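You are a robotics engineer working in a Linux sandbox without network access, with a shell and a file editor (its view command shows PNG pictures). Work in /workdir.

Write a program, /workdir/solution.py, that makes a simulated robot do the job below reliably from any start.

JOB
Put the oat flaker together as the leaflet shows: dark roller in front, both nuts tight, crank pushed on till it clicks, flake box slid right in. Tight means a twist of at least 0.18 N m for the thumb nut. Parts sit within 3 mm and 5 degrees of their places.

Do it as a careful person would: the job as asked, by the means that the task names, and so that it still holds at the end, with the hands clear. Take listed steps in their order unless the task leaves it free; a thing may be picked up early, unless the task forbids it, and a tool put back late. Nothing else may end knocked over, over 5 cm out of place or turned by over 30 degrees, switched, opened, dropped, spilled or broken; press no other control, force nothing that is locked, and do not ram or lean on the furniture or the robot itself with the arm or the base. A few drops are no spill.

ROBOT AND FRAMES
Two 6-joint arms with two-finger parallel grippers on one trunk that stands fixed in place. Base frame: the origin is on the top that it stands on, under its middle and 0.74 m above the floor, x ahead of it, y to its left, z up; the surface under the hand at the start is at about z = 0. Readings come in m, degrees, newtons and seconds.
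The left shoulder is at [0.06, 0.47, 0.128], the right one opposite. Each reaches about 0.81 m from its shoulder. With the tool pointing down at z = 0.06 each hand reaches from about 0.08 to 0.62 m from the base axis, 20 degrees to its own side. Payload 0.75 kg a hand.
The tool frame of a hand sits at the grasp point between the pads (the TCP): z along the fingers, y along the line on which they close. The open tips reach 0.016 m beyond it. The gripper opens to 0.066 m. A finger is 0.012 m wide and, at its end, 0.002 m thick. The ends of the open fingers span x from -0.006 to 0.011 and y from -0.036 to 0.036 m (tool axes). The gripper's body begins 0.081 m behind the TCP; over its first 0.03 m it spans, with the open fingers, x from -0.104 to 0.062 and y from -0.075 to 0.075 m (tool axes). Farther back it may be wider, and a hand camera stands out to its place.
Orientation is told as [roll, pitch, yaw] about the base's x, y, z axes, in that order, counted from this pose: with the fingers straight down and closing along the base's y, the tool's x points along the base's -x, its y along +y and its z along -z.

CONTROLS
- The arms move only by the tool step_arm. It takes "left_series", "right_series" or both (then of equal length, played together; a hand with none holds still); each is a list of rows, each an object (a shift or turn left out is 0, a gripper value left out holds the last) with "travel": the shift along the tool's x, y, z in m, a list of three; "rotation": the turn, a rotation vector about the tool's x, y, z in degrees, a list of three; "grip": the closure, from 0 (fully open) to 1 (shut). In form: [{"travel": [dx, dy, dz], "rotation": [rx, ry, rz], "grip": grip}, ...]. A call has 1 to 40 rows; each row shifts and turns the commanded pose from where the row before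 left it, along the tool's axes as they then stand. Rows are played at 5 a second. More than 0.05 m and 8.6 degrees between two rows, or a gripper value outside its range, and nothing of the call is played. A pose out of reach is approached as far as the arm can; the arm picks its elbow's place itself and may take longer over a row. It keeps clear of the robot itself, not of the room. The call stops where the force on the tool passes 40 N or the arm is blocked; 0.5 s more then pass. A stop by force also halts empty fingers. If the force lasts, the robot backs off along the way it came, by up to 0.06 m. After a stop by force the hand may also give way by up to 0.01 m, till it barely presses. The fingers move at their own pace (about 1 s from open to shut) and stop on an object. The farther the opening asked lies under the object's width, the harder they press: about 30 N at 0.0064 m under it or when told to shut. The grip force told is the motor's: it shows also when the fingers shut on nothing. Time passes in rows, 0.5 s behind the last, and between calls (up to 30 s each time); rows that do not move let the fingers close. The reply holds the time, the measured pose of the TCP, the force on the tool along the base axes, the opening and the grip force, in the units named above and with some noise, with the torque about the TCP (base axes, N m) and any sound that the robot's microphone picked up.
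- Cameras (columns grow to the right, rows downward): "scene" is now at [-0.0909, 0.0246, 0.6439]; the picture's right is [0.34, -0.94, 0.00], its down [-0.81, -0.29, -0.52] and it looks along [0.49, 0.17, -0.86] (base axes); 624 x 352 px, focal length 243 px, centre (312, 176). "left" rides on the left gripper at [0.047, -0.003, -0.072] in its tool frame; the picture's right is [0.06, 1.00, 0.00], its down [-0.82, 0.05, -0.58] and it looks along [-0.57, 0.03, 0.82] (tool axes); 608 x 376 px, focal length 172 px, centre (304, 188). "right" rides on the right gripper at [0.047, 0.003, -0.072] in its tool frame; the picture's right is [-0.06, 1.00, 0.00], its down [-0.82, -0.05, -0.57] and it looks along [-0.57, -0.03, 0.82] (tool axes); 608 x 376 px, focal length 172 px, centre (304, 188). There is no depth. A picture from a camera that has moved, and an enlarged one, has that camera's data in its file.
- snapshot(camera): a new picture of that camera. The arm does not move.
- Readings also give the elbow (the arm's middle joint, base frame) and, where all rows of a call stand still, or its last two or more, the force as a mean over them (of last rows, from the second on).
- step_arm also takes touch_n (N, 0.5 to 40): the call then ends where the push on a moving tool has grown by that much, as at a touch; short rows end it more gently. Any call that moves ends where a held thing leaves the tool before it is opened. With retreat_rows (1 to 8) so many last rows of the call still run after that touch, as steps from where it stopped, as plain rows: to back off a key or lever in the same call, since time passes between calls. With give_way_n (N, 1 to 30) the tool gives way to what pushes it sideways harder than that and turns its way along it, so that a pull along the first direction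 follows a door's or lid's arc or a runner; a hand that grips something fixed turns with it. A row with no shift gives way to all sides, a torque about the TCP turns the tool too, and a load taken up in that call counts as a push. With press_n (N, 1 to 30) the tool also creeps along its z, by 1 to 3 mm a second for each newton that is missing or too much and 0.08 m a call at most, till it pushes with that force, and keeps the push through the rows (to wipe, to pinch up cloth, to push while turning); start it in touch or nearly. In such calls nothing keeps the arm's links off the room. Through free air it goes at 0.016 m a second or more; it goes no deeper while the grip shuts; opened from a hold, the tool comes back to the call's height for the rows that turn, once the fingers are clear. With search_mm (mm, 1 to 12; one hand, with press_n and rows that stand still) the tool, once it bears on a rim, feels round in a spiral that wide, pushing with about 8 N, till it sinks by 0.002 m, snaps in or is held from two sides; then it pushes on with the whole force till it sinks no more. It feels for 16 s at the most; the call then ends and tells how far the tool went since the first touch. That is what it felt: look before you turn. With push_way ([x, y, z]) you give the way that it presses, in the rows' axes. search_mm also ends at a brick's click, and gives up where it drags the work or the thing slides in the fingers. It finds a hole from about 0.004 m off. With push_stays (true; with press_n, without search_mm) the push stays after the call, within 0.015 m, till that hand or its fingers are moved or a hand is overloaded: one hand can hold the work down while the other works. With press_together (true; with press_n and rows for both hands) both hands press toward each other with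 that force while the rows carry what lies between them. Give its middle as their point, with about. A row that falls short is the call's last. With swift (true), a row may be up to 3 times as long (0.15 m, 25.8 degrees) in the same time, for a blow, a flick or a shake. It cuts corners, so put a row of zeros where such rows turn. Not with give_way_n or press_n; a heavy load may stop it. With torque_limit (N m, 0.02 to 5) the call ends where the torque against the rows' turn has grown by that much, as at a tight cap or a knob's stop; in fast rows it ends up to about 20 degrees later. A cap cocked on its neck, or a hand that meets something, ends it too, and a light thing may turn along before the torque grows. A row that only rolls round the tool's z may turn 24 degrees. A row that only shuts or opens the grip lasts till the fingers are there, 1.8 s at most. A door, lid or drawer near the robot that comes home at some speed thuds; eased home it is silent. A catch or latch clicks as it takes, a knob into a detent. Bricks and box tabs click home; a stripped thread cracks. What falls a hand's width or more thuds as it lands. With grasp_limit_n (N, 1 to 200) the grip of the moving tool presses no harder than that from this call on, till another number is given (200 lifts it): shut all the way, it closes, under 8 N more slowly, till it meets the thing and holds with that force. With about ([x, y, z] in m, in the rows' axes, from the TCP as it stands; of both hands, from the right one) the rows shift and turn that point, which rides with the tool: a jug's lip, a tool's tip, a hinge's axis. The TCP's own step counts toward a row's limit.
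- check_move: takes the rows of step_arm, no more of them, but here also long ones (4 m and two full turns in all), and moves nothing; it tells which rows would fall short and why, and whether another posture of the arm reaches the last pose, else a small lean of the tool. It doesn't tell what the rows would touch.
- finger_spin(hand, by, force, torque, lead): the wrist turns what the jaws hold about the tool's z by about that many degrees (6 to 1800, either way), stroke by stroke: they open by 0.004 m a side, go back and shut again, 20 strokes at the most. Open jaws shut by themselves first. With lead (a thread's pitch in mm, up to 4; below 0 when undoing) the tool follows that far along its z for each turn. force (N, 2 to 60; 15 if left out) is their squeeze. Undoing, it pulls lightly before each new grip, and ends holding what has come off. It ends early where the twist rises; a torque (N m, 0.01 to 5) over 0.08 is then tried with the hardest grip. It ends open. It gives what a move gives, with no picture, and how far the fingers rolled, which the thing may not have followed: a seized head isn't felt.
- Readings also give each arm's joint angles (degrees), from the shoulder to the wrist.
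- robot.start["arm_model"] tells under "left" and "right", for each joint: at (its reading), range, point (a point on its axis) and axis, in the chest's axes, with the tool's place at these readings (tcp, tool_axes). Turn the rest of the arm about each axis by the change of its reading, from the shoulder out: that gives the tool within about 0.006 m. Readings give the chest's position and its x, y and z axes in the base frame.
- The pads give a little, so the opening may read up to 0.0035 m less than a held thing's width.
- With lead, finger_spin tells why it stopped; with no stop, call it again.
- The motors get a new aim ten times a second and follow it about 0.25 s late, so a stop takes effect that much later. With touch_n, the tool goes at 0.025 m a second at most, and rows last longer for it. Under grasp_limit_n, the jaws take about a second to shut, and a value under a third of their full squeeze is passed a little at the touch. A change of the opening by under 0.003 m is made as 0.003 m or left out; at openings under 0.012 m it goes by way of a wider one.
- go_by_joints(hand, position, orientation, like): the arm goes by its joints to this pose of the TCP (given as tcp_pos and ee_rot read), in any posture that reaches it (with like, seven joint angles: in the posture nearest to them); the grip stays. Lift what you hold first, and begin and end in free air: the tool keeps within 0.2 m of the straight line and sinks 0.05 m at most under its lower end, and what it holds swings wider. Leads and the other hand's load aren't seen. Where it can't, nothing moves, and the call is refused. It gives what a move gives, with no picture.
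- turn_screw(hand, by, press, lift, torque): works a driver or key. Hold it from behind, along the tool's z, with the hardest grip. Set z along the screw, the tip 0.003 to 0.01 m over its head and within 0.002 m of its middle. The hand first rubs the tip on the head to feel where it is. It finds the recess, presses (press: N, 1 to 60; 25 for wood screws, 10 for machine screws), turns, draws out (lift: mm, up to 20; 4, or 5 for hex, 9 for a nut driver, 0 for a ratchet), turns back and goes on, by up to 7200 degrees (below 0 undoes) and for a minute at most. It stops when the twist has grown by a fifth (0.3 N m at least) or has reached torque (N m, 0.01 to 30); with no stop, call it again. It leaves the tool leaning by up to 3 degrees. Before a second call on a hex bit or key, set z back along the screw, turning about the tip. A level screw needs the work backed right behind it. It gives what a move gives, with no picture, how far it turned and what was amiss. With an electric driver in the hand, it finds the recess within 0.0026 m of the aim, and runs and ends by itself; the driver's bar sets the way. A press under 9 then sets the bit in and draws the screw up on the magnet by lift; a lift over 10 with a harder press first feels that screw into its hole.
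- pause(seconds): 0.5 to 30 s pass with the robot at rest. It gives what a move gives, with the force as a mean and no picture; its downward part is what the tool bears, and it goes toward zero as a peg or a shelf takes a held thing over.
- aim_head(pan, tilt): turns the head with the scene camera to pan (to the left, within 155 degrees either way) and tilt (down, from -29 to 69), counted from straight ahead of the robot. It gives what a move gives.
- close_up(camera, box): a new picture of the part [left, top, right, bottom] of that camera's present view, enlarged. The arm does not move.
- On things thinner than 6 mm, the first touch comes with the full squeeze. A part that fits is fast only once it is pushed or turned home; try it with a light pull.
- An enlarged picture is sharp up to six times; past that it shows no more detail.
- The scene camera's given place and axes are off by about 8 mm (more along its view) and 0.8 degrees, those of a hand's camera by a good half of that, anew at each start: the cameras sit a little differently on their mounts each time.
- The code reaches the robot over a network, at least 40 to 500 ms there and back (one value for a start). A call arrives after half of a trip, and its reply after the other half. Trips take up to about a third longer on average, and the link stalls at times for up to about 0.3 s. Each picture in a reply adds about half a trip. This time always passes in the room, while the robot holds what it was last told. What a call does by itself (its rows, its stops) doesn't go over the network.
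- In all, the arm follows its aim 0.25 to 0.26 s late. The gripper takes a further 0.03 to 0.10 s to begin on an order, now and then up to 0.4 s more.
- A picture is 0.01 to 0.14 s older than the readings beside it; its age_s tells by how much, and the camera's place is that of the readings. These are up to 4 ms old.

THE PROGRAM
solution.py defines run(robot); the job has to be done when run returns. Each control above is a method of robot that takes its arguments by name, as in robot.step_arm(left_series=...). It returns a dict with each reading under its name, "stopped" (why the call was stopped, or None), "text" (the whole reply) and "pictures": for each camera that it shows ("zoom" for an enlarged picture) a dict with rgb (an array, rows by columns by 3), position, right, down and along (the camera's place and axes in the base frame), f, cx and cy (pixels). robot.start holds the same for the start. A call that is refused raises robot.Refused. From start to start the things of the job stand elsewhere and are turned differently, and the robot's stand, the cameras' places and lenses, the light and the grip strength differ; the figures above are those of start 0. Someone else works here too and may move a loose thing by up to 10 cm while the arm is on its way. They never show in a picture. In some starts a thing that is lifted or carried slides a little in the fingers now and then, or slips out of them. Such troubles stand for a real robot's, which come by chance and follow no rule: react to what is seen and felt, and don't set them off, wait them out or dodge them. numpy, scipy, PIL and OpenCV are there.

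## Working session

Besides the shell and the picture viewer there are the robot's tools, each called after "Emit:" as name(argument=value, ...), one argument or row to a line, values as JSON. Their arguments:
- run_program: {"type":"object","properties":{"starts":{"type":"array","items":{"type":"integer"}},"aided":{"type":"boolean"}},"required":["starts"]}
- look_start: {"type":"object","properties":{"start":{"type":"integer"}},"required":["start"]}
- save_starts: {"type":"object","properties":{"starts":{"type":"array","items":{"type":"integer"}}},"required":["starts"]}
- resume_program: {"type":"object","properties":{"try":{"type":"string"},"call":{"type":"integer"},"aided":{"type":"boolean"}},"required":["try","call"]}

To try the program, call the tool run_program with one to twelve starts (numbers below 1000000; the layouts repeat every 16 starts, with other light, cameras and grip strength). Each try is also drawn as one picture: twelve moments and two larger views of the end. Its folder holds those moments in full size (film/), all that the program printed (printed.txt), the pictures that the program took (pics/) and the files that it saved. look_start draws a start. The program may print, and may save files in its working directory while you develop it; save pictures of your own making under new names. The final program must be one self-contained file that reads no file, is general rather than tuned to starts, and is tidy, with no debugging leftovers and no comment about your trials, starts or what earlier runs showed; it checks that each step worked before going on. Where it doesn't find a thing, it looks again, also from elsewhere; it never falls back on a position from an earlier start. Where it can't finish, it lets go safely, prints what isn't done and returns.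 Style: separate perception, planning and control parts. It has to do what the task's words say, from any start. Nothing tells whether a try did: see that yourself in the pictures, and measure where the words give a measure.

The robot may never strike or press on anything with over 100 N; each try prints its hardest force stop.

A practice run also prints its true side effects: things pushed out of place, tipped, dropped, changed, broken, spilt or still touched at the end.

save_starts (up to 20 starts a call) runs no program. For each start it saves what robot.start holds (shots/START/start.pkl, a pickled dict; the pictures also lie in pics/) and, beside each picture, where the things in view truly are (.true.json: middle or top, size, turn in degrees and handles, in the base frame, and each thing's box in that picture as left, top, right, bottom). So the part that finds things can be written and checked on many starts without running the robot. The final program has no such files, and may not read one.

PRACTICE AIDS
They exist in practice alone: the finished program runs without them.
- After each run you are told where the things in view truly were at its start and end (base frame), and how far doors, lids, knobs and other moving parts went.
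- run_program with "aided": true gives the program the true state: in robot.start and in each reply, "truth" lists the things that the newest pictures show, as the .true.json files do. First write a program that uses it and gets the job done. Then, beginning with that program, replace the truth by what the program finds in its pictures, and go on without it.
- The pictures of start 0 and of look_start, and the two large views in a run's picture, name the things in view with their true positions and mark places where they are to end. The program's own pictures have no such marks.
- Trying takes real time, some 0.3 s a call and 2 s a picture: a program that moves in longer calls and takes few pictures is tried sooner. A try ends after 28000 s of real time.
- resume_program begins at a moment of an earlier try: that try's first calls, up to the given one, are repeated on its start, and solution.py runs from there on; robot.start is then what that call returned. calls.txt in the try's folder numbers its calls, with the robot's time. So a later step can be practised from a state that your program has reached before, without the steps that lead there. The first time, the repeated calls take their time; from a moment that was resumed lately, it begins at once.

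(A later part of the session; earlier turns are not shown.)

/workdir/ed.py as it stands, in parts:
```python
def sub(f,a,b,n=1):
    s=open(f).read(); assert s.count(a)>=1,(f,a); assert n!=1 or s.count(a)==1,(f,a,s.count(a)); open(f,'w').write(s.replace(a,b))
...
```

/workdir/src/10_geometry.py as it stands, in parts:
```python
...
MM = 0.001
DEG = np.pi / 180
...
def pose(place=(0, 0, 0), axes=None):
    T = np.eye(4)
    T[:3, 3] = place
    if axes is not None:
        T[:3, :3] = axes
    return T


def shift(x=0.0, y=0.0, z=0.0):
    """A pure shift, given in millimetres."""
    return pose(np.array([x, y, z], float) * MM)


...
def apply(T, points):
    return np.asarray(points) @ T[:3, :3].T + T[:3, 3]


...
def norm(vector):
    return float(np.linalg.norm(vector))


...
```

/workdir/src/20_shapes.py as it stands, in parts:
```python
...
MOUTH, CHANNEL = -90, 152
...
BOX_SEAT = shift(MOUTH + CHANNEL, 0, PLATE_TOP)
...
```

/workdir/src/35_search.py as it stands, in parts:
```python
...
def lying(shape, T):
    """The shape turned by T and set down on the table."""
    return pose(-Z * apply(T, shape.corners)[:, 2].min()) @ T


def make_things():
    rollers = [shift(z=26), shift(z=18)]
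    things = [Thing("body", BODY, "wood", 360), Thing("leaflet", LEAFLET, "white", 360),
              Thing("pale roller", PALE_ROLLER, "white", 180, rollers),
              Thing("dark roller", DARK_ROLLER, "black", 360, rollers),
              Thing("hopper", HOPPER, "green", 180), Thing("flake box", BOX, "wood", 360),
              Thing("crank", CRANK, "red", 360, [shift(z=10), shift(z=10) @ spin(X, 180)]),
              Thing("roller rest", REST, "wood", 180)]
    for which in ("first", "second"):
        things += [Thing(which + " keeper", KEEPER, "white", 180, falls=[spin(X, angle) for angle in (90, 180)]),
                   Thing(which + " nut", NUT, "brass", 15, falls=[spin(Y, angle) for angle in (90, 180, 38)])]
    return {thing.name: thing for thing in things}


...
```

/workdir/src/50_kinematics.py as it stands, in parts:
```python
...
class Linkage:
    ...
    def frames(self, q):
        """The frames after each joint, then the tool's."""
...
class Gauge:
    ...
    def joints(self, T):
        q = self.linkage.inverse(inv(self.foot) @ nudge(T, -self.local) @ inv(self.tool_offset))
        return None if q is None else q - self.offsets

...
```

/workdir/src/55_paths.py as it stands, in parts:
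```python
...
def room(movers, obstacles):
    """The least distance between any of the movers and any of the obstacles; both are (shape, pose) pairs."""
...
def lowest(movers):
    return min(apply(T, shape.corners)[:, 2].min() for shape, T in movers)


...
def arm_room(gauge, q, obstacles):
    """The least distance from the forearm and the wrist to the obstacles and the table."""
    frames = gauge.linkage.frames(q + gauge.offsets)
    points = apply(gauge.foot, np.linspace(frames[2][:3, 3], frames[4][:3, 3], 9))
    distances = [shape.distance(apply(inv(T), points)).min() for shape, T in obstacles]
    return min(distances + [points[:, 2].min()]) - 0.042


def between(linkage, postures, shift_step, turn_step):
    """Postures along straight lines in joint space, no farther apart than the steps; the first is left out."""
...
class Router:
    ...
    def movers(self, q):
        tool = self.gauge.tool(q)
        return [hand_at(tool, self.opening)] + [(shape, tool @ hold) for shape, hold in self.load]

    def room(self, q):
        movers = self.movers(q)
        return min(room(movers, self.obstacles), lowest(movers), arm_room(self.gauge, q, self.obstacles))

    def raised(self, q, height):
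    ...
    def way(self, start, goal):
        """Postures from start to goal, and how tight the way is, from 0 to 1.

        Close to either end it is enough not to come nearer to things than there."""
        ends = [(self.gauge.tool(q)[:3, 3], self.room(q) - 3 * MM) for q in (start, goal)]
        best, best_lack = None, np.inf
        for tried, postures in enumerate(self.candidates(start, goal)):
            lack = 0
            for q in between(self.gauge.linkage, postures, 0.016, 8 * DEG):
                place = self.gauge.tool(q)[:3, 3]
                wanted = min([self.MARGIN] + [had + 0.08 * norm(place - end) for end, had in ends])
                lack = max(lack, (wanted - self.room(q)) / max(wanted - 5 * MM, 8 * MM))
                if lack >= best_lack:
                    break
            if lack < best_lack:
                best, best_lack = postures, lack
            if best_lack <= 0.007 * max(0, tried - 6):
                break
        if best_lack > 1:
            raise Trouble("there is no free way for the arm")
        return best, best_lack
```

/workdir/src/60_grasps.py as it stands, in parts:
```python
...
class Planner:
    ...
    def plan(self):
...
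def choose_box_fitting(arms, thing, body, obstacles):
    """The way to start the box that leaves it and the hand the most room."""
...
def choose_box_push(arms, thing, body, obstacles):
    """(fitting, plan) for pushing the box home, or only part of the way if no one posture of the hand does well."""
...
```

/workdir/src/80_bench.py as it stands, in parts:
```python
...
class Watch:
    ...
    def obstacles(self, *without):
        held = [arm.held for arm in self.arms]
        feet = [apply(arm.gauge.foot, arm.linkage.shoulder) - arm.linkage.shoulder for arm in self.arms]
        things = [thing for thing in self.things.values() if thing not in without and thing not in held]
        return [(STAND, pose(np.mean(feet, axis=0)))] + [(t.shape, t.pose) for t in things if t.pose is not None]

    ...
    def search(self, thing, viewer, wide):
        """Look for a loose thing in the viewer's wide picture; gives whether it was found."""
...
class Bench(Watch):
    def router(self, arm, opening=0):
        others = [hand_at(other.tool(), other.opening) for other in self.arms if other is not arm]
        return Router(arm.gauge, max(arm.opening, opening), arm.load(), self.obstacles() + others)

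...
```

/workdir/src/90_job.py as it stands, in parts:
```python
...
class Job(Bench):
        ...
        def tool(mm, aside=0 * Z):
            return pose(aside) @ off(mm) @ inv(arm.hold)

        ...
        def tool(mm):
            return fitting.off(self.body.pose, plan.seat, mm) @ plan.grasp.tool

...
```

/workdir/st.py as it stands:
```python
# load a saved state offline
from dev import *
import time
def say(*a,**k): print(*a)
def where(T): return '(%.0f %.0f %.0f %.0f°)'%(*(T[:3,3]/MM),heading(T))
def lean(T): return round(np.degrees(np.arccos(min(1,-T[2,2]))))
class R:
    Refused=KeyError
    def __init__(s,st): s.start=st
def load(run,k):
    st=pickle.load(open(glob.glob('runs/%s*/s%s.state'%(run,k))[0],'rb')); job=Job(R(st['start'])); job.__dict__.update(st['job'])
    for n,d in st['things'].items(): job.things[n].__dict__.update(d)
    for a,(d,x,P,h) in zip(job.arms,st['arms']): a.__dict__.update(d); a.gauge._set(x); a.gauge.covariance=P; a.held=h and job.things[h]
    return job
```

```bash
cd /workdir && cat src/60_grasps.py
```

```text
# ======================================================================================
# Planning: which hand takes a part, and how
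# ======================================================================================

RELAY_COST = 4


def leaning_grasps(contact, closing, width, depth, leans, cost=0.0, approach=-Z, final=True):
    """Grasps round the contact point, which lies depth beyond the TCP, that lean about the closing axis."""
    grasps = []
    for axis, lean in itertools.product((closing, -closing), leans):
        axes = np.c_[np.cross(axis, approach), axis, approach]
        tool = pose(np.array(contact) * MM, axes) @ spin(Y, lean) @ shift(-PAD_X, 0, -depth)
        grasps.append(Grasp(tool, width, cost + abs(lean) / 15, final))
    return grasps


def tilts_about(height):
    return [(0.8 * abs(angle), shift(z=height) @ spin(X, angle) @ shift(z=-height)) for angle in (10, -10, 18, -18)]


class Grasp:
    """The tool's pose in the part's frame, and the part's width between the fingers.

    A grasp that is not final only serves to move the part on the table."""

    def __init__(self, tool, width, cost, final=True):
        self.tool, self.width, self.cost, self.final = tool, width, cost, final
        self.wide = min(width + 22, FULL_OPENING)
        self.loose = min(width + 8, FULL_OPENING)


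class Fitting:
    """How a part goes in. Seats are poses in the body's frame; twins are turns that leave the part as it looks.

    The part comes from the direction way, is lined up over runway mm, first meets the body entry mm off its seat,
    where it has play mm to either side, and is let go at release mm. Tilts are turns that the closing fingers may
    give it, where it lies too far off for a square grasp."""

    def __init__(self, grasps, twins, seats, entry, release, play, way=Z, tilts=()):
        self.grasps, self.twins, self.seats, self.tilts = grasps, twins, seats, list(tilts)
        self.entry, self.release, self.play, self.way, self.runway = entry, release, play, way, 22

    def off(self, body, seat, mm):
        """The part's pose in the room, mm short of the seat."""
        return body @ pose(self.way * mm * MM) @ seat

    def tools(self, body, seat, grasp):
        """The poses that the tool goes through at the seat."""
        return [self.off(body, seat, mm) @ grasp.tool for mm in (self.release, self.entry, self.entry + self.runway + 2)]


class NutFitting(Fitting):
    """A nut is set on its stud and then turned by the last joint alone, in strokes to either side."""

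    def __init__(self, x):
        turns = [(0, spin(Z, angle)) for angle in range(0, 360, 15)]
        leans = range(-36, 37, 4)
        grasps = leaning_grasps((0, 0, 9), Y, 24.5, 10.5, leans)[:len(leans)]
        for grasp in grasps:
            grasp.cost = 4 * grasp.cost + 10 * max(0, grasp.cost - 1.6)
        for height, depth, leans in ((9, 12, (-50, -44, 44, 50)), (7.8, 13, (-140, -134, 134, 140))):
            grasps += leaning_grasps((0, 0, height), Y, 24.5, depth, leans, cost=4, final=False)[:len(leans)]
        seats = [(0, shift(x, 0, NUT_SEAT) @ T) for _, T in turns]
        super().__init__(grasps, turns, seats, STUD_TOP - NUT_SEAT, 6, 0.7)

    @staticmethod
    def stroke(grasp):
        """Degrees to either side; a leaning tool tilts the pads on the nut as it turns."""
        return float(np.clip(6.5 / max(norm(grasp.tool[:2, 2]), 0.01), 14, 23))

    def tools(self, body, seat, grasp):
        lowest_tool = self.off(body, seat, 0) @ grasp.tool
        return super().tools(body, seat, grasp) + [lowest_tool @ spin(Z, side * self.stroke(grasp)) for side in (1, -1)]


class BoxFitting(Fitting):
    """The box is started into its channel by depth mm. Where the robot's mast is in the way, its tail is swung to one
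    side (+1 or -1) at first. Until it is set down, it is held over the mast's foot. The hand then takes hold farther
    back and moves it on, twice."""

    LIFT, STROKE = 24, 29

    def __init__(self, grasps, depth, side):
        super().__init__(grasps, [(0, np.eye(4))], [(0, BOX_SEAT)], CHANNEL + 5 * abs(side), CHANNEL - depth, 1.2, -X,
                         tilts_about(34))
        self.side, self.runway = side, 14

    def lying(self, body, seat, mm):
        depth = CHANNEL - mm
        yaw = self.side * np.interp(depth, (-25, 0, 20, 60), (18, 11, 6, 0))
        pivot = shift(-max(depth, 0) / 2)
        return super().off(body, seat, mm) @ pivot @ spin(Z, yaw) @ inv(pivot)

    def off(self, body, seat, mm):
        return pose(self.LIFT * MM * Z) @ self.lying(body, seat, mm)

    def places(self, body, seat):
        way = np.linspace(self.release, self.entry + self.runway, 5)
        return [self.lying(body, seat, self.release)] + [self.off(body, seat, mm) for mm in way]

    def strokes(self, body, seat, grasp):
        """The tool's poses at the start and at the end of each stroke."""
        return [[self.lying(body, seat, self.release - self.STROKE * done) @ shift(-self.STROKE * count) @ grasp.tool
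                 for done in (count - 1, count)] for count in (1, 2)]

    def tools(self, body, seat, grasp):
        return [T @ grasp.tool for T in self.places(body, seat)] + sum(self.strokes(body, seat, grasp), [])


def box_fittings():
    """Ways to start the box, each with its cost."""
    grasps = [grasp for x in (-78, -84)
              for grasp in leaning_grasps((x, 0, 30), Y, 58, 10, range(-32, 33, 4), (-78 - x) / 10)]
    return [((50 - depth) / 10 + abs(side), BoxFitting(grasps, depth, side))
            for depth in (50, 40, 30, 22) for side in (0, 1, -1)]


@functools.lru_cache(maxsize=None)
def box_touches():
    """Ways in which the fingers can bear on the box's front, one on each side of the knob."""
    grasps, tips = [], make_fingertips(36).points
    for aside, down, roll in itertools.product((0, -12, 12), range(30, 91, 5), (0, 180)):
        tool = shift(z=16) @ spin(Z, aside) @ spin(Y, 90 + down) @ spin(Z, roll) @ shift(-PAD_X, 0, -FINGER_TIP)
        points = apply(tool, tips) / MM
        ahead = points[points[:, 2] < 43.5, 0].max()
        grasps.append(Grasp(shift(-150 - ahead) @ tool, 28, abs(aside) / 5 + abs(down - 50) / 25))
    return grasps


class Pushing(Fitting):
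    """The fingers come up to a part that lies at the pose start in the body's frame, and follow it to its seat."""

    def __init__(self, grasps, start, seat):
        super().__init__(grasps, [], [(0, seat)], (seat - start)[0, 3] / MM, 0, 0, -X)
        self.start = start

    def off(self, body, seat, mm):
        part = np.clip(mm / max(self.entry, 1), 0, 1)
        return body @ pose(self.way * (mm - part * self.entry) * MM) @ nudge(seat, gap(seat, self.start) * part)

    def tools(self, body, seat, grasp):
        tools = [self.off(body, seat, mm) @ grasp.tool for mm in np.linspace(-3, self.entry + 10, 4)]
        return tools + [self.approach(tools[-1])]

    @staticmethod
    def approach(tool):
        return pose(0.02 * Z) @ tool @ shift(z=-15)


def roller_fitting(x, release, ends):
    rolls = [(abs(angle) / 10, spin(Z, end) @ spin(Y, angle)) for angle in (0, -15, 15, -30, 30) for end in ends]
    grasps = leaning_grasps((0, 0, 0), X, 36, 8, range(-20, 21, 5))
    return Fitting(grasps, rolls, [(cost, shift(x, 0, AXLE_Z) @ roll) for cost, roll in rolls[:3 * len(ends)]],
                   WALL_TOP - AXLE_Z + 18, release, 1.2)


def keeper_fitting(walls):
    halves = [(0, np.eye(4)), (0, spin(Z, 180))]
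    grasps = leaning_grasps((0, 0, 43), Y, 16, 10, range(-40, 41, 10))
    grasps += leaning_grasps((0, 0, 42), X, 60, 11, (0, -10, 10, -20, 20, -30, 30, -45, 45, -60, 60), cost=3)
    for x in (-20, 20):
        grasps += leaning_grasps((x, 0, 44), Y, 16, 12, range(-60, 61, 15), cost=3, final=False)
    grasps += leaning_grasps((0, 0, 15), X, 47, 11, (-135, -120, -105, -90, 90, 105, 120, 135), final=False)
    seats = [(0, shift(0, y, WALL_TOP - 37) @ half) for y in walls for _, half in halves]
    return Fitting(grasps, halves, seats, 37, 0, 1.2, tilts=tilts_about(43))


def hopper_fitting():
    halves = [(0, np.eye(4)), (0, spin(Z, 180))]
    return Fitting(leaning_grasps((0, 0, 42), Y, 56, 9, range(-30, 31, 10)), halves,
                   [(0, shift(z=BLOCK_TOP) @ half) for _, half in halves], STUD_TOP - BLOCK_TOP, 0, 0.8,
                   tilts=tilts_about(46))


def crank_hanging(mm):
    """The crank's pose in the body's frame where it hangs on its shaft, mm short of its seat and drooping with that."""
    return shift(-SLOT_X, -CRANK_SEAT - mm, AXLE_Z - 1.5) @ spin(X, 8 + 0.9 * mm) @ spin(Y, 90)


def crank_fitting():
    """The crank is taken by its hub as it lies or hangs. The hand's camera sees the hub's tilt best from behind it."""
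    grasps = []
    for side, closing, y in ((Z, X, -6.5), (-Z, X, -6.5), (X, Z, -10)):
        for grasp in leaning_grasps((0, y, 0), closing, 19.6, 10, range(-35, 36, 5), approach=side):
            grasp.cost += 8 * (grasp.tool[1, 0] > 0)
            grasps.append(grasp)
    for side in (Z, -Z):
        grasps += leaning_grasps((62, -44, 0), X, 20.2, 10, range(-30, 31, 15), cost=4, approach=side, final=False)
    seats = [(abs(roll) / 10, shift(-SLOT_X, -CRANK_SEAT, AXLE_Z) @ spin(Y, quarter + roll))
             for quarter in (0, 180, 90) for roll in (0, -20, 20)]
    return Fitting(grasps, [(0, np.eye(4))], seats, SHAFT_END - CRANK_SEAT, 0, 0.7, -Y)


def crank_pushing():
    """Shut fingertips on the back of the crank's hub."""
    grasps = leaning_grasps(HUB_BACK / MM, X, 0, FINGER_TIP, range(-40, 41, 10), approach=Y)
    for grasp in grasps:
        grasp.tool = grasp.tool @ shift(x=-4.5 * np.sign(grasp.tool[1, 0]))
        grasp.cost = abs(grasp.tool[2, 2] + 0.45) * 5 + (grasp.tool[2, 0] < 0)
    seats = [(abs(roll) / 10, shift(-SLOT_X, -CRANK_SEAT, AXLE_Z) @ spin(Y, roll)) for roll in (0, -20, 20)]
    return Fitting(grasps, [(0, np.eye(4))], seats, SHAFT_END - CRANK_SEAT, -3, 0.7, -Y)


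def probing(way, count):
    """Offsets across the direction way at which to try a part: none at first, then on a widening spiral."""
    across = np.linalg.svd(way[None])[2][1:]
    return [0.6 * MM * np.sqrt(i) * np.array([np.cos(2.4 * i), np.sin(2.4 * i)]) @ across for i in range(count)]


def from_above(tool, steepness=0.4):
    """Whether the tool points downwards, with its fingers side by side."""
    return tool[2, 2] < -steepness and abs(tool[2, 1]) < 0.55


def backed(tool, mm):
    """The tool drawn back from a grasp: as nearly upwards as the fingers allow."""
    closing = tool[:3, 1]
    return pose(unit(Z - closing * closing[2]) * mm * MM) @ tool


class Plan:
    """Take the part with this arm and grasp, as its twin and with the tilt; bring it to the seat or else to a spot."""

    def __init__(self, cost, arm, grasp, turns=(None, None), seat=None, spot=None):
        self.cost, self.arm, self.grasp, self.seat, self.spot = cost, arm, grasp, seat, spot
        self.twin, self.tilt = turns


class Planner:
    """Weighs the ways of bringing one part to its seat."""

    def __init__(self, arms, thing, fitting, body, obstacles):
        self.arms, self.thing, self.fitting, self.body, self.obstacles = arms, thing, fitting, body, obstacles

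    def strain(self, arm, tools):
        """A cost for working near the limits of the arm."""
        postures = [arm.gauge.joints(tool) for tool in tools]
        if not together(*postures):
            return np.inf
        slack = min(arm.linkage.slack(q) for q in postures)
        return np.inf if slack < 0.5 else max(0, 6 - slack) / 2

    def crowding(self, arm, tools, opening):
        """A cost for working close to other things, or to where the robot, by its own readings, lets no hand go."""
        hands, postures = [hand_at(tool, opening) for tool in tools], [arm.gauge.joints(tool) for tool in tools]
        least = min(room(hands, self.obstacles), arm_room(arm.gauge, postures[0], self.obstacles),
                    min(apply(tool, HOUSING)[:, 2].min() for tool in tools),
                    room([hand_at(arm.linkage.forward(q), opening) for q in postures], [(KEEP_OUT, np.eye(4))]) + 3 * MM)
        if least < -2 * MM or lowest(hands) < -MM:
            return np.inf
        return max(0, 12 - least / MM) / 3 + 2 * max(0, 3 - least / MM)

    def misgiving(self, arm, tool):
        """A cost for doing again what has failed with this part."""
        unlike = [norm(gap(tool, other) / spread(40, 15)) for failed, other in self.thing.failures if failed is arm]
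        return 5 * np.exp(-np.square(unlike)).sum()

    def cheapest(self, arm, options, opening):
        """(cost, key) of the best of the options, which are (cost, key, the tool's poses)."""
        options = sorted(((cost + self.strain(arm, tools) + self.misgiving(arm, tools[0]), index, key, tools)
                          for index, (cost, key, tools) in enumerate(options)), key=lambda option: option[:2])
        best = (np.inf, None)
        for cost, _, key, tools in options:
            if cost >= best[0]:
                break
            best = min(best, (cost + self.crowding(arm, tools, opening), key), key=lambda option: option[0])
        return best

    def taking(self, arm, grasp, T, tilts=()):
        """(cost, (twin, tilt)) for taking the part from the pose T, or for putting it there."""
        options = []
        for (cost, twin), (more, tilt) in itertools.product(self.fitting.twins, [(0, np.eye(4)), *tilts]):
            tool = T @ twin @ tilt @ grasp.tool
            if from_above(tool):
                options.append((cost + more, (twin, tilt), [tool, backed(tool, 25), backed(tool, 55)]))
        cost, turns = self.cheapest(arm, options, grasp.wide)
        return cost, turns or (None, None)

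    def seating(self, arm, grasp):
        """(cost, seat) for putting the part in."""
        options = [(cost, seat, self.fitting.tools(self.body, seat, grasp)) for cost, seat in self.fitting.seats
                   if grasp.final and from_above(seat @ grasp.tool, 0)]
        return self.cheapest(arm, options, grasp.loose)

    def best_seating(self, bound=np.inf):
        """The best plan, if any costs less than bound, for a hand that need not take the part from anywhere."""
        best = Plan(bound, None, None)
        for grasp, arm in itertools.product(sorted(self.fitting.grasps, key=lambda grasp: grasp.cost), self.arms):
            if grasp.cost < best.cost:
                cost, seat = self.seating(arm, grasp)
                best = min(best, Plan(grasp.cost + cost, arm, grasp, seat=seat), key=lambda plan: plan.cost)
        return best if best.arm else None

    def at_seat(self):
        """The plan for working on a part that is already at its seat."""
        plan = self.best_seating()
        if plan is None:
            raise Trouble(f"no hand can get at the {self.thing.name}")
        return plan

    def plan(self):
        takings, seatings, plans = [], [], []
        grasps = [grasp for grasp in self.fitting.grasps
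                  if room([hand_at(grasp.tool, grasp.wide)], [(self.thing.shape, np.eye(4))]) > MM]
        for arm, grasp in itertools.product(self.arms, grasps):
            take, turns = self.taking(arm, grasp, self.thing.pose, self.fitting.tilts if grasp.tool[1, 1] ** 2 > 0.9 else ())
            put, seat = self.seating(arm, grasp)
            takings.append(Plan(grasp.cost / 4 + take, arm, grasp, turns))
            seatings.append(Plan(grasp.cost + put, arm, grasp, turns, seat))
            plans.append(Plan(grasp.cost + take + put, arm, grasp, turns, seat))
        takings, seatings, plans = ([plan for plan in sorted(group, key=lambda plan: plan.cost) if plan.cost < np.inf]
                                    for group in (takings, seatings, plans))
        if not takings or not seatings:
            raise Trouble(f"no hand can {'put in' if takings else 'take'} the {self.thing.name}")
        upright = self.thing.rests[0]
        if not plans or plans[0].cost > seatings[0].cost + RELAY_COST + 2:
            plans = sorted(plans[:1] + self.relays(takings, seatings, upright), key=lambda plan: plan.cost)
        righting = [Plan(grasp.cost, takings[0].arm, grasp) for grasp in sorted(grasps, key=lambda grasp: grasp.cost)
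                    if self.suits(grasp, upright)]
        for rest in self.thing.falls:
            plans = plans or self.relays(takings, righting, rest)
        if not plans:
            raise Trouble(f"there is no room to pass the {self.thing.name} on")
        return plans[0]

    def suits(self, grasp, rest):
        return any(from_above(rest @ twin @ grasp.tool) for _, twin in self.fitting.twins)

    def spots(self, arms, rest, period):
        """Poses for the part on free parts of the table, those first that the arms reach best."""
        places = np.array([(x, y, 0) for x in np.arange(0.08, 0.55, 0.025) for y in np.arange(-0.4, 0.41, 0.025)])
        far = np.max([np.abs(np.linalg.norm(places - arm.linkage.shoulder, axis=1) - 0.38) for arm in arms], axis=0)
        centred = lying(self.thing.shape, rest @ pose(-self.thing.shape.middle))
        for place in places[np.argsort(far)]:
            for yaw in np.arange(0, period, 30):
                T = pose(place) @ spin(Z, yaw) @ centred
                if room([(self.thing.shape, T)], self.obstacles) > 0.02:
                    yield T

    def relays(self, takings, onwards, rest):
        """Plans that set the part down in the way rest, where one of the plans onwards can take it well."""
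        takings, onwards = ([plan for plan in plans if self.suits(plan.grasp, rest)][:16] for plans in (takings, onwards))
        if not takings or not onwards:
            return []
        found, best, period = [], np.inf, self.thing.period if rest is self.thing.rests[0] else 360
        for tried, T in enumerate(self.spots([takings[0].arm, onwards[0].arm], rest, period)):
            onward = np.inf
            for plan in onwards:
                if plan.cost < min(onward, best - takings[0].cost - RELAY_COST):
                    onward = min(onward, plan.cost + self.taking(plan.arm, plan.grasp, T)[0])
            for plan in takings:
                if onward + plan.cost + RELAY_COST < best:
                    cost, (twin, _) = self.taking(plan.arm, plan.grasp, T)
                    cost += onward + plan.cost + RELAY_COST
                    if cost < best:
                        best, found = cost, [Plan(cost, plan.arm, plan.grasp, (plan.twin, plan.tilt), spot=T @ twin)]
            if best < onwards[0].cost + takings[0].cost + RELAY_COST + 0.5 + tried / 15 or tried > 400:
                break
        return found

    def refuge(self, arm):
        """Where the arm can set down the part that it holds: if it can, on the table where the part came from."""
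        thing, grasp = self.thing, inv(arm.hold)
        origins = [] if thing.aloft() else [thing.pose]
        others = [self.spots([arm], rest, 360) for rest in thing.rests + thing.falls if from_above(rest @ grasp)]
        for T in itertools.chain(origins, *others):
            tools = [T @ grasp, backed(T @ grasp, 55)]
            if self.strain(arm, tools) < np.inf and self.crowding(arm, tools, arm.opening + 10) < 12:
                return T
        raise Trouble(f"there is no room to set the {thing.name} down")


def choose_box_fitting(arms, thing, body, obstacles):
    """The way to start the box that leaves it and the hand the most room."""
    best, least = None, np.inf
    for cost, fitting in box_fittings():
        places = [(BOX, T) for T in fitting.places(body, fitting.seats[0][1])]
        clear = room(places, [obstacle for obstacle in obstacles if obstacle[0] is not BODY]) / MM
        cost += max(0, 18 - clear) / 3 + 2 * max(0, 5 - clear)
        plan = Planner(arms, thing, fitting, body, obstacles).best_seating(least - cost)
        if plan:
            best, least = fitting, cost + plan.cost
    if best is None:
        raise Trouble("there is no room to start the box")
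    return best


def choose_box_push(arms, thing, body, obstacles):
    """(fitting, plan) for pushing the box home, or only part of the way if no one posture of the hand does well."""
    start, best, least = inv(body) @ thing.pose, None, np.inf
    rest = gap(start, BOX_SEAT)
    parts = [(cost, mm * MM / rest[0]) for cost, mm in ((3, 45), (3.5, 30), (4.5, 20), (6, 13), (9, 7)) if mm * MM < rest[0]]
    for cost, part in [(0, 1)] + parts:
        fitting = Pushing(box_touches(), start, nudge(start, rest * part))
        plan = Planner(arms, thing, fitting, body, obstacles).best_seating(least - cost)
        if plan:
            best, least = (fitting, plan), cost + plan.cost
    if best is None:
        raise Trouble("no hand can push the box")
    return best
```

```bash
cd /workdir && cat dev.py && cat > q10.py <<'E'
from st import *
def show(run,side,dq,err,boxout):
    job=load(run,8); arm=job.arms[side]
    j9=None
    job.things['flake box'].pose=job.body.pose@shift(-boxout)@BOX_SEAT
    job.things['flake box'].seated=True
    for a in job.arms: a.q=a.parking.copy(); a.opening=66
    start=arm.parking; goal=start+np.array(dq)*DEG
    r=job.router(arm,36)
    P,t=r.way(start,goal); print(len(P),t)
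    path=between(arm.linkage,P,0.035,7.5*DEG)
    names=['stand']+[n for n,t in job.things.items() if t.pose is not None]
    obs=job.obstacles()
    def rep(q,i):
        mv=r.movers(q); T=arm.gauge.tool(q)
        rs=[(round(room(mv,[o])/MM),n) for o,n in zip(obs,names)]
        print(i,np.round(q/DEG),np.round(T[:3,3]/MM),'z',np.round(T[:3,2],2),'x',np.round(T[:3,0],2),sorted(rs)[:2],'arm %.0f'%(arm_room(arm.gauge,q,obs[:1])/MM), 'wrist',np.round(arm.linkage.frames(q)[4][:3,3]/MM))
    for i,q in enumerate(path):
        if i>=12: rep(q,i+1)
    rep(goal+np.array(err)*DEG,'stop')
    print('foot',np.round(obs[0][1][:3,3]/MM,1), np.round(arm.gauge.offsets/DEG,1))
show('049_start59',1,[82.86,57.87,-18.78,-44.77,-30.6,170.65],[-12.54,-11.77,-2.38,5.65,14.99,-28.93],20)
show('049_start56',1,[83.98,76.92,-51.01,-43.76,-6.79,-7.65],[-19.19,-16.,9.66,5.76,3.57,3.54],59)
E
python q10.py
```

```text
import glob, json, pickle, sys
for _f in sorted(glob.glob('/workdir/src/*.py')):
    exec(compile(open(_f).read(),_f,'exec'))
np.set_printoptions(precision=4,suppress=True,linewidth=170)
def rawpic(path):
    d=json.load(open(path[:-4]+'.json')); d['rgb']=cv2.imread(path)[:,:,::-1].copy(); return d
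def loadpic(path,**k): return Picture(rawpic(path),**k)
def draw(pic,items,scale=2,screens=()):
    im=cv2.resize(pic.rgb[:,:,::-1].astype(np.uint8),None,fx=scale,fy=scale,interpolation=cv2.INTER_CUBIC)
    cols=[(0,0,255),(255,0,255),(0,255,255),(255,128,0),(0,255,0)]
    for k,(sh,T) in enumerate(items):
        idx=visible_edges(pic,sh,T,screens,most=3000)
        for u,v in (pic.project(apply(T,sh.points[idx]))+0.5)*scale-0.5:
            cv2.circle(im,(int(round(u*16)),int(round(v*16))),12,cols[k%5],-1,cv2.LINE_AA,4)
    return im
def mont(ims,nc,out):
    h=max(i.shape[0] for i in ims); w=max(i.shape[1] for i in ims); nr=(len(ims)+nc-1)//nc
    M=np.zeros((nr*h,nc*w,3),np.uint8)
    for k,i in enumerate(ims): M[k//nc*h:k//nc*h+i.shape[0],k%nc*w:k%nc*w+i.shape[1]]=i
    cv2.imwrite(out,M)
def fmt(tw): return '[%6.1f %6.1f %6.1f | %5.2f %5.2f %5.2f]'%tuple(np.r_[tw[:3]/MM,tw[3:]/DEG])
2 0
13 [ 65.  10.  92. -28.  84.  49.] [ 316. -159.  177.] z [ 0.36 -0.28 -0.89] x [-0.9  -0.37 -0.24] [(32, 'hopper'), (43, 'second keeper')] arm 179 wrist [ 233. -104.  353.]
14 [ 69.  13.  91. -30.  82.  57.] [ 305. -135.  165.] z [ 0.41 -0.27 -0.87] x [-0.89 -0.33 -0.31] [(11, 'hopper'), (27, 'second keeper')] arm 172 wrist [212. -82. 338.]
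15 [ 73.  16.  90. -32.  81.  65.] [ 290. -110.  153.] z [ 0.45 -0.25 -0.86] x [-0.88 -0.29 -0.38] [(4, 'hopper'), (9, 'second keeper')] arm 168 wrist [188. -62. 322.]
16 [ 77.  18.  89. -34.  79.  73.] [274. -87. 140.] z [ 0.5  -0.22 -0.84] x [-0.86 -0.24 -0.45] [(-6, 'body'), (-4, 'hopper')] arm 143 wrist [162. -45. 306.]
17 [ 80.  21.  88. -36.  78.  82.] [254. -64. 127.] z [ 0.54 -0.19 -0.82] x [-0.84 -0.19 -0.51] [(-12, 'body'), (-7, 'first nut')] arm 110 wrist [134. -29. 289.]
18 [ 84.  24.  87. -38.  76.  90.] [232. -43. 114.] z [ 0.58 -0.15 -0.8 ] x [-0.82 -0.14 -0.56] [(-3, 'body'), (8, 'hopper')] arm 76 wrist [104. -16. 272.]
19 [ 88.  27.  86. -41.  75.  98.] [208. -23. 100.] z [ 0.61 -0.1  -0.79] x [-0.79 -0.09 -0.6 ] [(14, 'body'), (25, 'flake box')] arm 42 wrist [ 73.  -6. 254.]
20 [ 92.  29.  85. -43.  73. 106.] [182.  -5.  85.] z [ 0.64 -0.05 -0.77] x [-0.77 -0.03 -0.64] [(22, 'flake box'), (26, 'stand')] arm 6 wrist [ 41.   1. 236.]
21 [ 96.  32.  84. -45.  72. 114.] [153.  11.  70.] z [ 0.66  0.01 -0.75] x [-0.75  0.02 -0.66] [(-4, 'stand'), (25, 'flake box')] arm -29 wrist [  8.   6. 217.]
stop [ 84.  20.  82. -39.  87.  85.] [240. -61. 172.] z [ 0.59 -0.22 -0.78] x [-0.81 -0.13 -0.58] [(-2, 'hopper'), (-1, 'body')] arm 91 wrist [110. -20. 325.]
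foot [ 7.5  5.  -0.4] [-0.9 -0.3 -0.1  1.3  1.6 -0.8]
2 0
13 [ 61.  18.  74. -25.  99. -61.] [ 331. -153.  202.] z [ 0.28 -0.32 -0.91] x [ 0.49 -0.76  0.42] [(34, 'hopper'), (50, 'body')] arm 187 wrist [278. -79. 385.]
14 [ 65.  21.  72. -27.  99. -61.] [ 320. -127.  190.] z [ 0.32 -0.32 -0.89] x [ 0.54 -0.71  0.45] [(28, 'hopper'), (45, 'first nut')] arm 177 wrist [259. -52. 370.]
15 [ 68.  24.  70. -29.  98. -62.] [ 307. -102.  177.] z [ 0.36 -0.32 -0.87] x [ 0.58 -0.66  0.48] [(25, 'hopper'), (27, 'first nut')] arm 168 wrist [238. -27. 354.]
16 [ 72.  28.  68. -30.  98. -62.] [291. -78. 164.] z [ 0.41 -0.32 -0.86] x [ 0.61 -0.6   0.52] [(8, 'hopper'), (25, 'first nut')] arm 155 wrist [213.  -4. 338.]
17 [ 75.  31.  65. -32.  98. -62.] [273. -55. 151.] z [ 0.45 -0.31 -0.84] x [ 0.64 -0.54  0.55] [(-2, 'hopper'), (6, 'second keeper')] arm 147 wrist [186.  18. 320.]
18 [ 79.  34.  63. -34.  97. -63.] [253. -33. 136.] z [ 0.5  -0.29 -0.82] x [ 0.66 -0.48  0.58] [(-7, 'first nut'), (-6, 'body')] arm 118 wrist [157.  37. 302.]
19 [ 83.  38.  61. -36.  97. -63.] [231. -13. 121.] z [ 0.54 -0.27 -0.79] x [ 0.68 -0.41  0.61] [(-14, 'body'), (-10, 'first nut')] arm 87 wrist [126.  53. 283.]
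20 [ 86.  41.  59. -38.  97. -63.] [207.   6. 106.] z [ 0.59 -0.25 -0.77] x [ 0.69 -0.34  0.63] [(-5, 'body'), (5, 'hopper')] arm 55 wrist [ 94.  67. 263.]
21 [ 90.  44.  57. -40.  96. -64.] [181.  23.  90.] z [ 0.63 -0.21 -0.75] x [ 0.7  -0.28  0.66] [(20, 'body'), (25, 'flake box')] arm 22 wrist [ 59.  77. 243.]
22 [ 94.  48.  54. -42.  96. -64.] [153.  37.  74.] z [ 0.66 -0.18 -0.73] x [ 0.69 -0.21  0.69] [(11, 'flake box'), (23, 'stand')] arm -11 wrist [ 24.  84. 222.]
23 [ 97.  51.  52. -44.  96. -64.] [124.  49.  58.] z [ 0.7  -0.14 -0.7 ] x [ 0.69 -0.14  0.71] [(-1, 'stand'), (18, 'flake box')] arm -42 wrist [-12.  88. 201.]
stop [ 78.  35.  62. -38.  99. -61.] [270. -39. 146.] z [ 0.54 -0.33 -0.77] x [ 0.59 -0.5   0.63] [(-7, 'hopper'), (-3, 'second keeper')] arm 125 wrist [166.  38. 303.]
foot [-2.7 -9.7  0.7] [ 0.2  0.3  0.1  1.2 -2.8 -2.5]
```

```bash
cd /workdir && cat > q11.py <<'E'
from st import *
import re,os
for d in sorted(glob.glob('runs/04[1-9]_start*')):
    if not os.path.exists(d+'/s8.state'): continue
    L=open(d+'/log.txt').read().split('\n')
    try: job=load(d[5:],8)
    except Exception as e: print(d,e); continue
    q=[a.q.copy() for a in job.arms]; on=False; out=[]; flag=''
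    for l in L:
        if 'CHECKPOINT s8' in l: on=True
        if not on: continue
        m=re.search(r'move (left|right) dq \[(.*?)\] err \[(.*?)\]',l)
        if 'PUSH' in l: flag='P'
        if 'leant' in l or 'would meet' in l or 'its limit' in l and '!!' in l: out.append('!')
        if m:
            i=m[1]=='right'; g=q[i]+np.array(m[2].split(),float)*DEG; q[i]=g+np.array(m[3].split(),float)*DEG
            r=arm_room(job.arms[i].gauge,q[i],job.obstacles()[:1])/MM
            if r<8: out.append('%s%s%.0f'%(flag,m[1][0],r))
            flag=''
    print(d[5:],where(job.body.pose),' '.join(out))
E
python q11.py
```

```text
041_start16 (321 104 0 -0°) 
041_start19 (276 -52 0 -1°) 
044_start33 (376 112 0 0°) 
044_start35 (281 -54 0 -0°) 
044_start37 (320 96 0 0°) 
044_start38 (376 53 0 -0°) Pl-0 l6
045_start42 (376 -45 0 0°) ! ! ! ! ! ! ! ! ! ! ! ! ! ! ! ! ! ! !
045_start44 (320 47 0 0°) Pl5 Pr-1 r7 Pr3 r7 r6 Pr3 r6 r5 Pr3 r6 r5 Pr2 r7 r5 Pr2 r6 r5 Pr1 r5 r0 r8 Pr1 r5 r2 Pr-1 r6 r1 Pr1 r4 r1 Pr1 r5 r3 Pr0 r5 r3
045_start45 (368 53 0 1°) Pl5
047_start43 (316 -12 0 -1°) r-21 r-9 r-9 r-0 r0 r4
048_start46 (368 49 0 -0°) Pl-14 l-4
048_start47 (266 112 0 -0°) 
048_start50 (320 100 -0 -1°) 
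048_start55 (364 43 0 -1°) Pl1 l5
049_start56 (320 42 0 0°) ! ! Pr-16 r-13 r-6 r-3 ! Pr-18 ! r-17 r-12 ! Pr-22 ! r-22 ! Pr-19 ! r-19 ! Pr-20 ! r-23
049_start57 (282 -50 0 -0°) 
049_start58 (380 -55 0 -0°) Pl-33 l-29
049_start59 (325 2 0 -0°) r-7 r-0 ! ! Pl-10 l-7 Pl-17 l-14 l8 l-5 Pl-6 l-3 l7 l-3
```

```bash
cd /workdir && ls runs/049_start56/film runs/049_start56/pics | head -30; python - <<'E'
import cv2
im=cv2.imread('/workdir/runs/049_start56/film.png'); print(im.shape)
import glob
f=sorted(glob.glob('/workdir/runs/049_start56/film/*')); print(f)
E
```

```text
runs/049_start56/film:
00_0s.png
01_39s.png
02_85s.png
03_132s.png
04_214s.png
05_322s.png
06_450s.png
07_588s.png
08_638s.png
09_787s.png
10_971s.png
11_1147s.png

runs/049_start56/pics:
000_left.json
000_left.png
000_right.json
000_right.png
000_scene.json
000_scene.png
005_scene.json
005_scene.png
006_zoom.json
006_zoom.png
007_zoom.json
007_zoom.png
008_scene.json
008_scene.png
009_zoom.json
(1000, 1280, 3)
['/workdir/runs/049_start56/film/00_0s.png', '/workdir/runs/049_start56/film/01_39s.png', '/workdir/runs/049_start56/film/02_85s.png', '/workdir/runs/049_start56/film/03_132s.png', '/workdir/runs/049_start56/film/04_214s.png', '/workdir/runs/049_start56/film/05_322s.png', '/workdir/runs/049_start56/film/06_450s.png', '/workdir/runs/049_start56/film/07_588s.png', '/workdir/runs/049_start56/film/08_638s.png', '/workdir/runs/049_start56/film/09_787s.png', '/workdir/runs/049_start56/film/10_971s.png', '/workdir/runs/049_start56/film/11_1147s.png']
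```

```bash
cd /workdir && cat > q12.py <<'E'
from st import *
import re,os
def post(run,upto):
    d='runs/'+run; job=load(run,8); q=[a.q.copy() for a in job.arms]; on=False; res=[]
    for l in open(d+'/log.txt'):
        if 'CHECKPOINT s8' in l: on=True
        m=re.search(r'move (left|right) dq \[(.*?)\] err \[(.*?)\]',l)
        if on and m:
            i=m[1]=='right'; g=q[i]+np.array(m[2].split(),float)*DEG; q[i]=g+np.array(m[3].split(),float)*DEG
            a=job.arms[i]; r=arm_room(a.gauge,q[i],job.obstacles()[:1])/MM
            if r<upto:
                fr=a.linkage.frames(q[i]); e,w,t=fr[2][:3,3],fr[4][:3,3],fr[6][:3,3]
                fg=a.linkage.frames(q[i]+a.gauge.offsets); eg,wg=(apply(a.gauge.foot,fg[k][:3,3]) for k in (2,4))
                foot=job.obstacles()[0][1][:3,3]
                P=np.linspace(eg,wg,41)-foot; ax=np.c_[-80*MM*(P[:,2]-.07)/.43,0*P[:,2],P[:,2]]; dd=np.linalg.norm(P-ax,axis=1); k=dd.argmin()
                print(run,l.split()[0],m[1],'room %.0f'%r,'elbow',np.round(e/MM),'wrist',np.round(w/MM),'tcp',np.round(t/MM),'closest',np.round(P[k]/MM),'d %.0f, %.0f from wrist'%(dd[k]/MM,(40-k)/40*a.linkage.fore/MM))
post('049_start58',-10); post('049_start56',-10); post('049_start59',-10); post('047_start43',-10); post('048_start46',-10)
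E
python q12.py; grep -E "leant|would meet" runs/049_start56/log.txt | cut -c1-400 | head -4;  sed -n '/CHECKPOINT s8/,$p' runs/049_start58/log.txt | grep -E "PUSH|pushed|examine|PLAN"
```

```text
049_start58 659 left room -33 elbow [ 36. 225. 309.] wrist [  9. -51. 195.] tcp [162. -61.  67.] closest [  9.  -8. 210.] d 36, 45 from wrist
049_start58 661 left room -29 elbow [ 40. 216. 297.] wrist [ 19. -52. 162.] tcp [171. -62.  33.] closest [ 18. -10. 180.] d 40, 45 from wrist
049_start56 579 right room -16 elbow [  39. -204.  278.] wrist [ 16.  90. 226.] tcp [155.  47.  89.] closest [ 22.   8. 237.] d 53, 82 from wrist
049_start56 580 right room -13 elbow [  38. -206.  281.] wrist [ 14.  92. 259.] tcp [153.  46. 124.] closest [ 20.   2. 263.] d 56, 90 from wrist
049_start56 583 right room -18 elbow [  36. -202.  274.] wrist [  9.  95. 247.] tcp [149.  56. 111.] closest [ 16.   5. 252.] d 50, 90 from wrist
049_start56 584 right room -17 elbow [  33. -206.  280.] wrist [  3.  92. 294.] tcp [143.  53. 157.] closest [ 11.   2. 287.] d 52, 90 from wrist
049_start56 585 right room -12 elbow [  33. -203.  275.] wrist [  3.  89. 337.] tcp [142.  51. 199.] closest [ 11.   1. 316.] d 57, 90 from wrist
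049_start56 586 right room -22 elbow [  30. -201.  271.] wrist [ -4.  96. 295.] tcp [137.  59. 158.] closest [  5.   6. 285.] d 46, 90 from wrist
049_start56 587 right room -22 elbow [  28. -195.  257.] wrist [ -6.  98. 312.] tcp [135.  60. 175.] closest [  4.   2. 291.] d 46, 97 from wrist
049_start56 588 right room -19 elbow [  32. -199.  267.] wrist [  2. 100. 274.] tcp [142.  62. 137.] closest [ 11.   2. 269.] d 48, 97 from wrist
049_start56 589 right room -19 elbow [  29. -198.  265.] wrist [ -4.  96. 314.] tcp [137.  60. 177.] closest [  6.   7. 296.] d 48, 90 from wrist
049_start56 590 right room -20 elbow [  31. -201.  271.] wrist [ -1.  97. 285.] tcp [139.  62. 147.] closest [  8.   6. 278.] d 47, 90 from wrist
049_start56 591 right room -23 elbow [  27. -200.  268.] wrist [ -9.  92. 324.] tcp [131.  60. 185.] closest [  1.   4. 304.] d 45, 90 from wrist
049_start59 591 left room -17 elbow [ 42. 262. 352.] wrist [ 19.   6. 197.] tcp [176. -11.  75.] closest [ 28.   7. 200.] d 53, 0 from wrist
049_start59 593 left room -14 elbow [ 45. 250. 340.] wrist [ 29.   6. 166.] tcp [186. -11.  44.] closest [ 38.   7. 169.] d 57, 0 from wrist
047_start43 608 right room -21 elbow [  41. -223.  307.] wrist [ 22.  33. 152.] tcp [121.  14. -20.] closest [ 29.   6. 170.] d 48, 30 from wrist
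048_start46 679 left room -14 elbow [ 39. 266. 355.] wrist [ 17.  47. 151.] tcp [162.  54.  14.] closest [ 12.  49. 151.] d 56, 0 from wrist
579 1113    !! step_arm right hand out of reach, approached as far as the arm can: row 8 (row 8: the arm would meet the robot's body; short by 0.021 m and 2.0 degrees)
583 1123    !! step_arm right hand out of reach, approached as far as the arm can: row 4 (row 4: the arm would meet the robot's body; short by 0.034 m and 1.0 degrees) / the right forearm leant on something, up to 8 N
584 1125    !! step_arm the right forearm leant on something, up to 6 N
586 1132    !! step_arm right hand out of reach, approached as far as the arm can: row 2 (row 2: the arm would meet the robot's body; short by 0.025 m and 0.0 degrees) / the right forearm leant on something, up to 5 N
617 1146 PLAN flake box left 4.0 direct lean 16 tilt 0
658 1242 examine flake box [  0.5  -2.3  -0.0 | 0.20  0.01 -0.89] 0.81 302 col 0.76
658 1242 PUSH left 2.8 64 mm
663 1258   pushed [  2.2   1.3   0.6 |-0.20 -0.37  0.55] [-2.8   4.6   0.4   0.08  0.05  0.11]
664 1260   pushed home [  2.0   0.9   0.1 |-0.06 -0.36  0.30] [-9.4   1.9  -0.2  -0.09  0.12 -0.09]
666 1261 examine flake box [  1.1  -0.5   0.2 | 0.01  0.70  0.05] 0.91 253 col 0.86
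```

View /workdir/runs/049_start56/film/11_1147s.png

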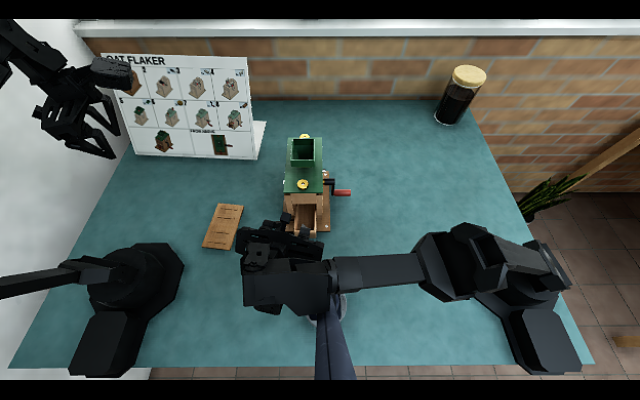

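```bash
cd /workdir && cat ed.py && cp -r src tmp/src_bak6 && python - <<'E'
from ed import *
sub(P,'''    def room(self, q):
        movers = self.movers(q)
        return min(room(movers, self.obstacles), lowest(movers), arm_room(self.gauge, q, self.obstacles))
''','''    def rooms(self, q):
        """How far the hand with its load keeps off each obstacle and the table, and the arm off them all."""
        movers = self.movers(q)
        each = [room(movers, [obstacle]) for obstacle in self.obstacles]
        return np.array(each + [lowest(movers), arm_room(self.gauge, q, self.obstacles)])

    def room(self, q):
        return self.rooms(q).min()
''')
sub(P,'''        Close to either end it is enough not to come nearer to things than there."""
        ends = [(self.gauge.tool(q)[:3, 3], self.room(q) - 3 * MM) for q in (start, goal)]''','''        Close to either end it is enough not to come nearer to each thing than there."""
        ends = [(self.gauge.tool(q)[:3, 3], self.rooms(q) - 3 * MM) for q in (start, goal)]''')
sub(P,'''                wanted = min([self.MARGIN] + [had + 0.08 * norm(place - end) for end, had in ends])
                lack = max(lack, (wanted - self.room(q)) / max(wanted - 5 * MM, 8 * MM))
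''','''                wanted = np.min([had + 0.08 * norm(place - end) for end, had in ends], axis=0, initial=self.MARGIN)
                lack = max(lack, *(wanted - self.rooms(q)) / np.maximum(wanted - 5 * MM, 8 * MM))
''')
sub(G,'''        least = min(room(hands, self.obstacles), arm_room(arm.gauge, postures[0], self.obstacles),
''','''        least = min(room(hands, self.obstacles), *(arm_room(arm.gauge, q, self.obstacles) for q in postures),
''')
E
cat > q13.py <<'E'
from st import *
import os
runs=sys.argv[1:] or ['041_start16','044_start33','044_start35','044_start38','045_start42','045_start44','047_start43','048_start46','048_start47','048_start50','049_start56','049_start57','049_start58','049_start59']
for run in runs:
    job=load(run,8); box=job.things['flake box']; body=job.body.pose; t0=time.time()
    for a in job.arms: a.q=a.parking.copy(); a.opening=66
    f=choose_box_fitting(job.arms,box,body,job.obstacles(box))
    out=f.release-2*f.STROKE+3; s='%s %s fit %d %d:'%(run,where(body),CHANNEL-f.release,f.side)
    box.seated=True
    for k in range(6):
        box.pose=f.lying(body,BOX_SEAT,out) if k==0 else body@shift(-out)@BOX_SEAT
        try: fit,plan=choose_box_push(job.arms,box,body,job.obstacles(box))
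        except Trouble as e: s+=' FAIL at %d'%out; break
        tools=fit.tools(body,plan.seat,plan.grasp); qs=[plan.arm.gauge.joints(T) for T in tools]
        ar=min(arm_room(plan.arm.gauge,q,job.obstacles()) for q in qs)/MM
        try: P,t=job.router(plan.arm,36).way(plan.arm.parking,qs[-1]); w='%d/%.2f'%(len(P),t)
        except Trouble: w='NOWAY'
        s+=' [%s %.0f c%.1f d%d arm%.0f %s]'%(plan.arm.side[0],fit.entry,plan.cost,90-lean(tools[0]),ar,w)
        out-=fit.entry
        if np.allclose(plan.seat,BOX_SEAT): break
    print(s,'%.0fs'%(time.time()-t0),flush=True)
E
python q13.py
```

```text
def sub(f,a,b,n=1):
    s=open(f).read(); assert s.count(a)>=1,(f,a); assert n!=1 or s.count(a)==1,(f,a,s.count(a)); open(f,'w').write(s.replace(a,b))
def span(f,a,b,new):
    s=open(f).read(); i=s.index(a); j=s.index(b,i) if b else len(s); open(f,'w').write(s[:i]+new+s[j:])
G='src/60_grasps.py'; J='src/90_job.py'; B='src/80_bench.py'; S='src/35_search.py'; A='src/70_arm.py'; P='src/55_paths.py'; V='src/30_vision.py'; H='src/20_shapes.py'; K='src/50_kinematics.py'
041_start16 (321 104 0 -0°) fit 40 0: [l 57 c2.4 d50 arm37 4/0.00] 10s
044_start33 (376 112 0 0°) fit 30 0: [l 67 c2.4 d50 arm55 4/0.00] 7s
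044_start35 (281 -54 0 -0°) fit 22 1: [r 20 c6.0 d90 arm16 5/0.00] [r 20 c4.1 d70 arm23 5/0.00] [r 20 c5.0 d60 arm19 6/0.01] [r 15 c5.9 d50 arm18 6/0.19] 82s
044_start38 (376 53 0 -0°) fit 30 0: [l 67 c2.8 d40 arm5 4/0.08] 16s
045_start42 (376 -45 0 0°) fit 30 0: [r 67 c3.1 d45 arm10 4/0.00] 17s
045_start44 (320 47 0 0°) fit 30 -1: [l 45 c3.0 d60 arm24 5/0.00] [l 22 c3.0 d45 arm5 4/0.00] 39s
047_start43 (316 -12 0 -1°) fit 50 -1: [l 20 c5.4 d55 arm4 4/0.00] [l 13 c4.3 d50 arm7 4/0.00] [l 14 c7.0 d45 arm5 4/0.08] 69s
048_start46 (368 49 0 -0°) fit 30 0: [l 67 c3.1 d45 arm15 4/0.00] 16s
048_start47 (266 112 0 -0°) fit 30 0: [l 30 c1.7 d70 arm41 4/0.00] [l 30 c2.8 d55 arm32 4/0.00] [l 7 c2.4 d50 arm35 6/0.05] 27s
048_start50 (320 100 -0 -1°) fit 30 0: [l 67 c2.4 d50 arm34 4/0.00] 9s
049_start56 (320 42 0 0°) fit 40 0: [l 20 c1.7 d55 arm12 4/0.00] [l 37 c5.5 d40 arm23 4/0.00] 42s
049_start57 (282 -50 0 -0°) fit 22 1: [l 20 c6.1 d90 arm18 4/0.00] [r 20 c4.1 d70 arm22 5/0.00] [r 13 c3.3 d60 arm17 5/0.04] [r 22 c5.9 d50 arm14 5/0.20] 103s
049_start58 (380 -55 0 -0°) fit 30 0: [r 67 c3.1 d45 arm9 4/0.00] 19s
049_start59 (325 2 0 -0°) fit 50 1: [l 20 c6.3 d55 arm3 4/0.00] [r 13 c4.3 d50 arm6 4/0.00] [r 14 c7.0 d45 arm4 4/0.09] 76s
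```

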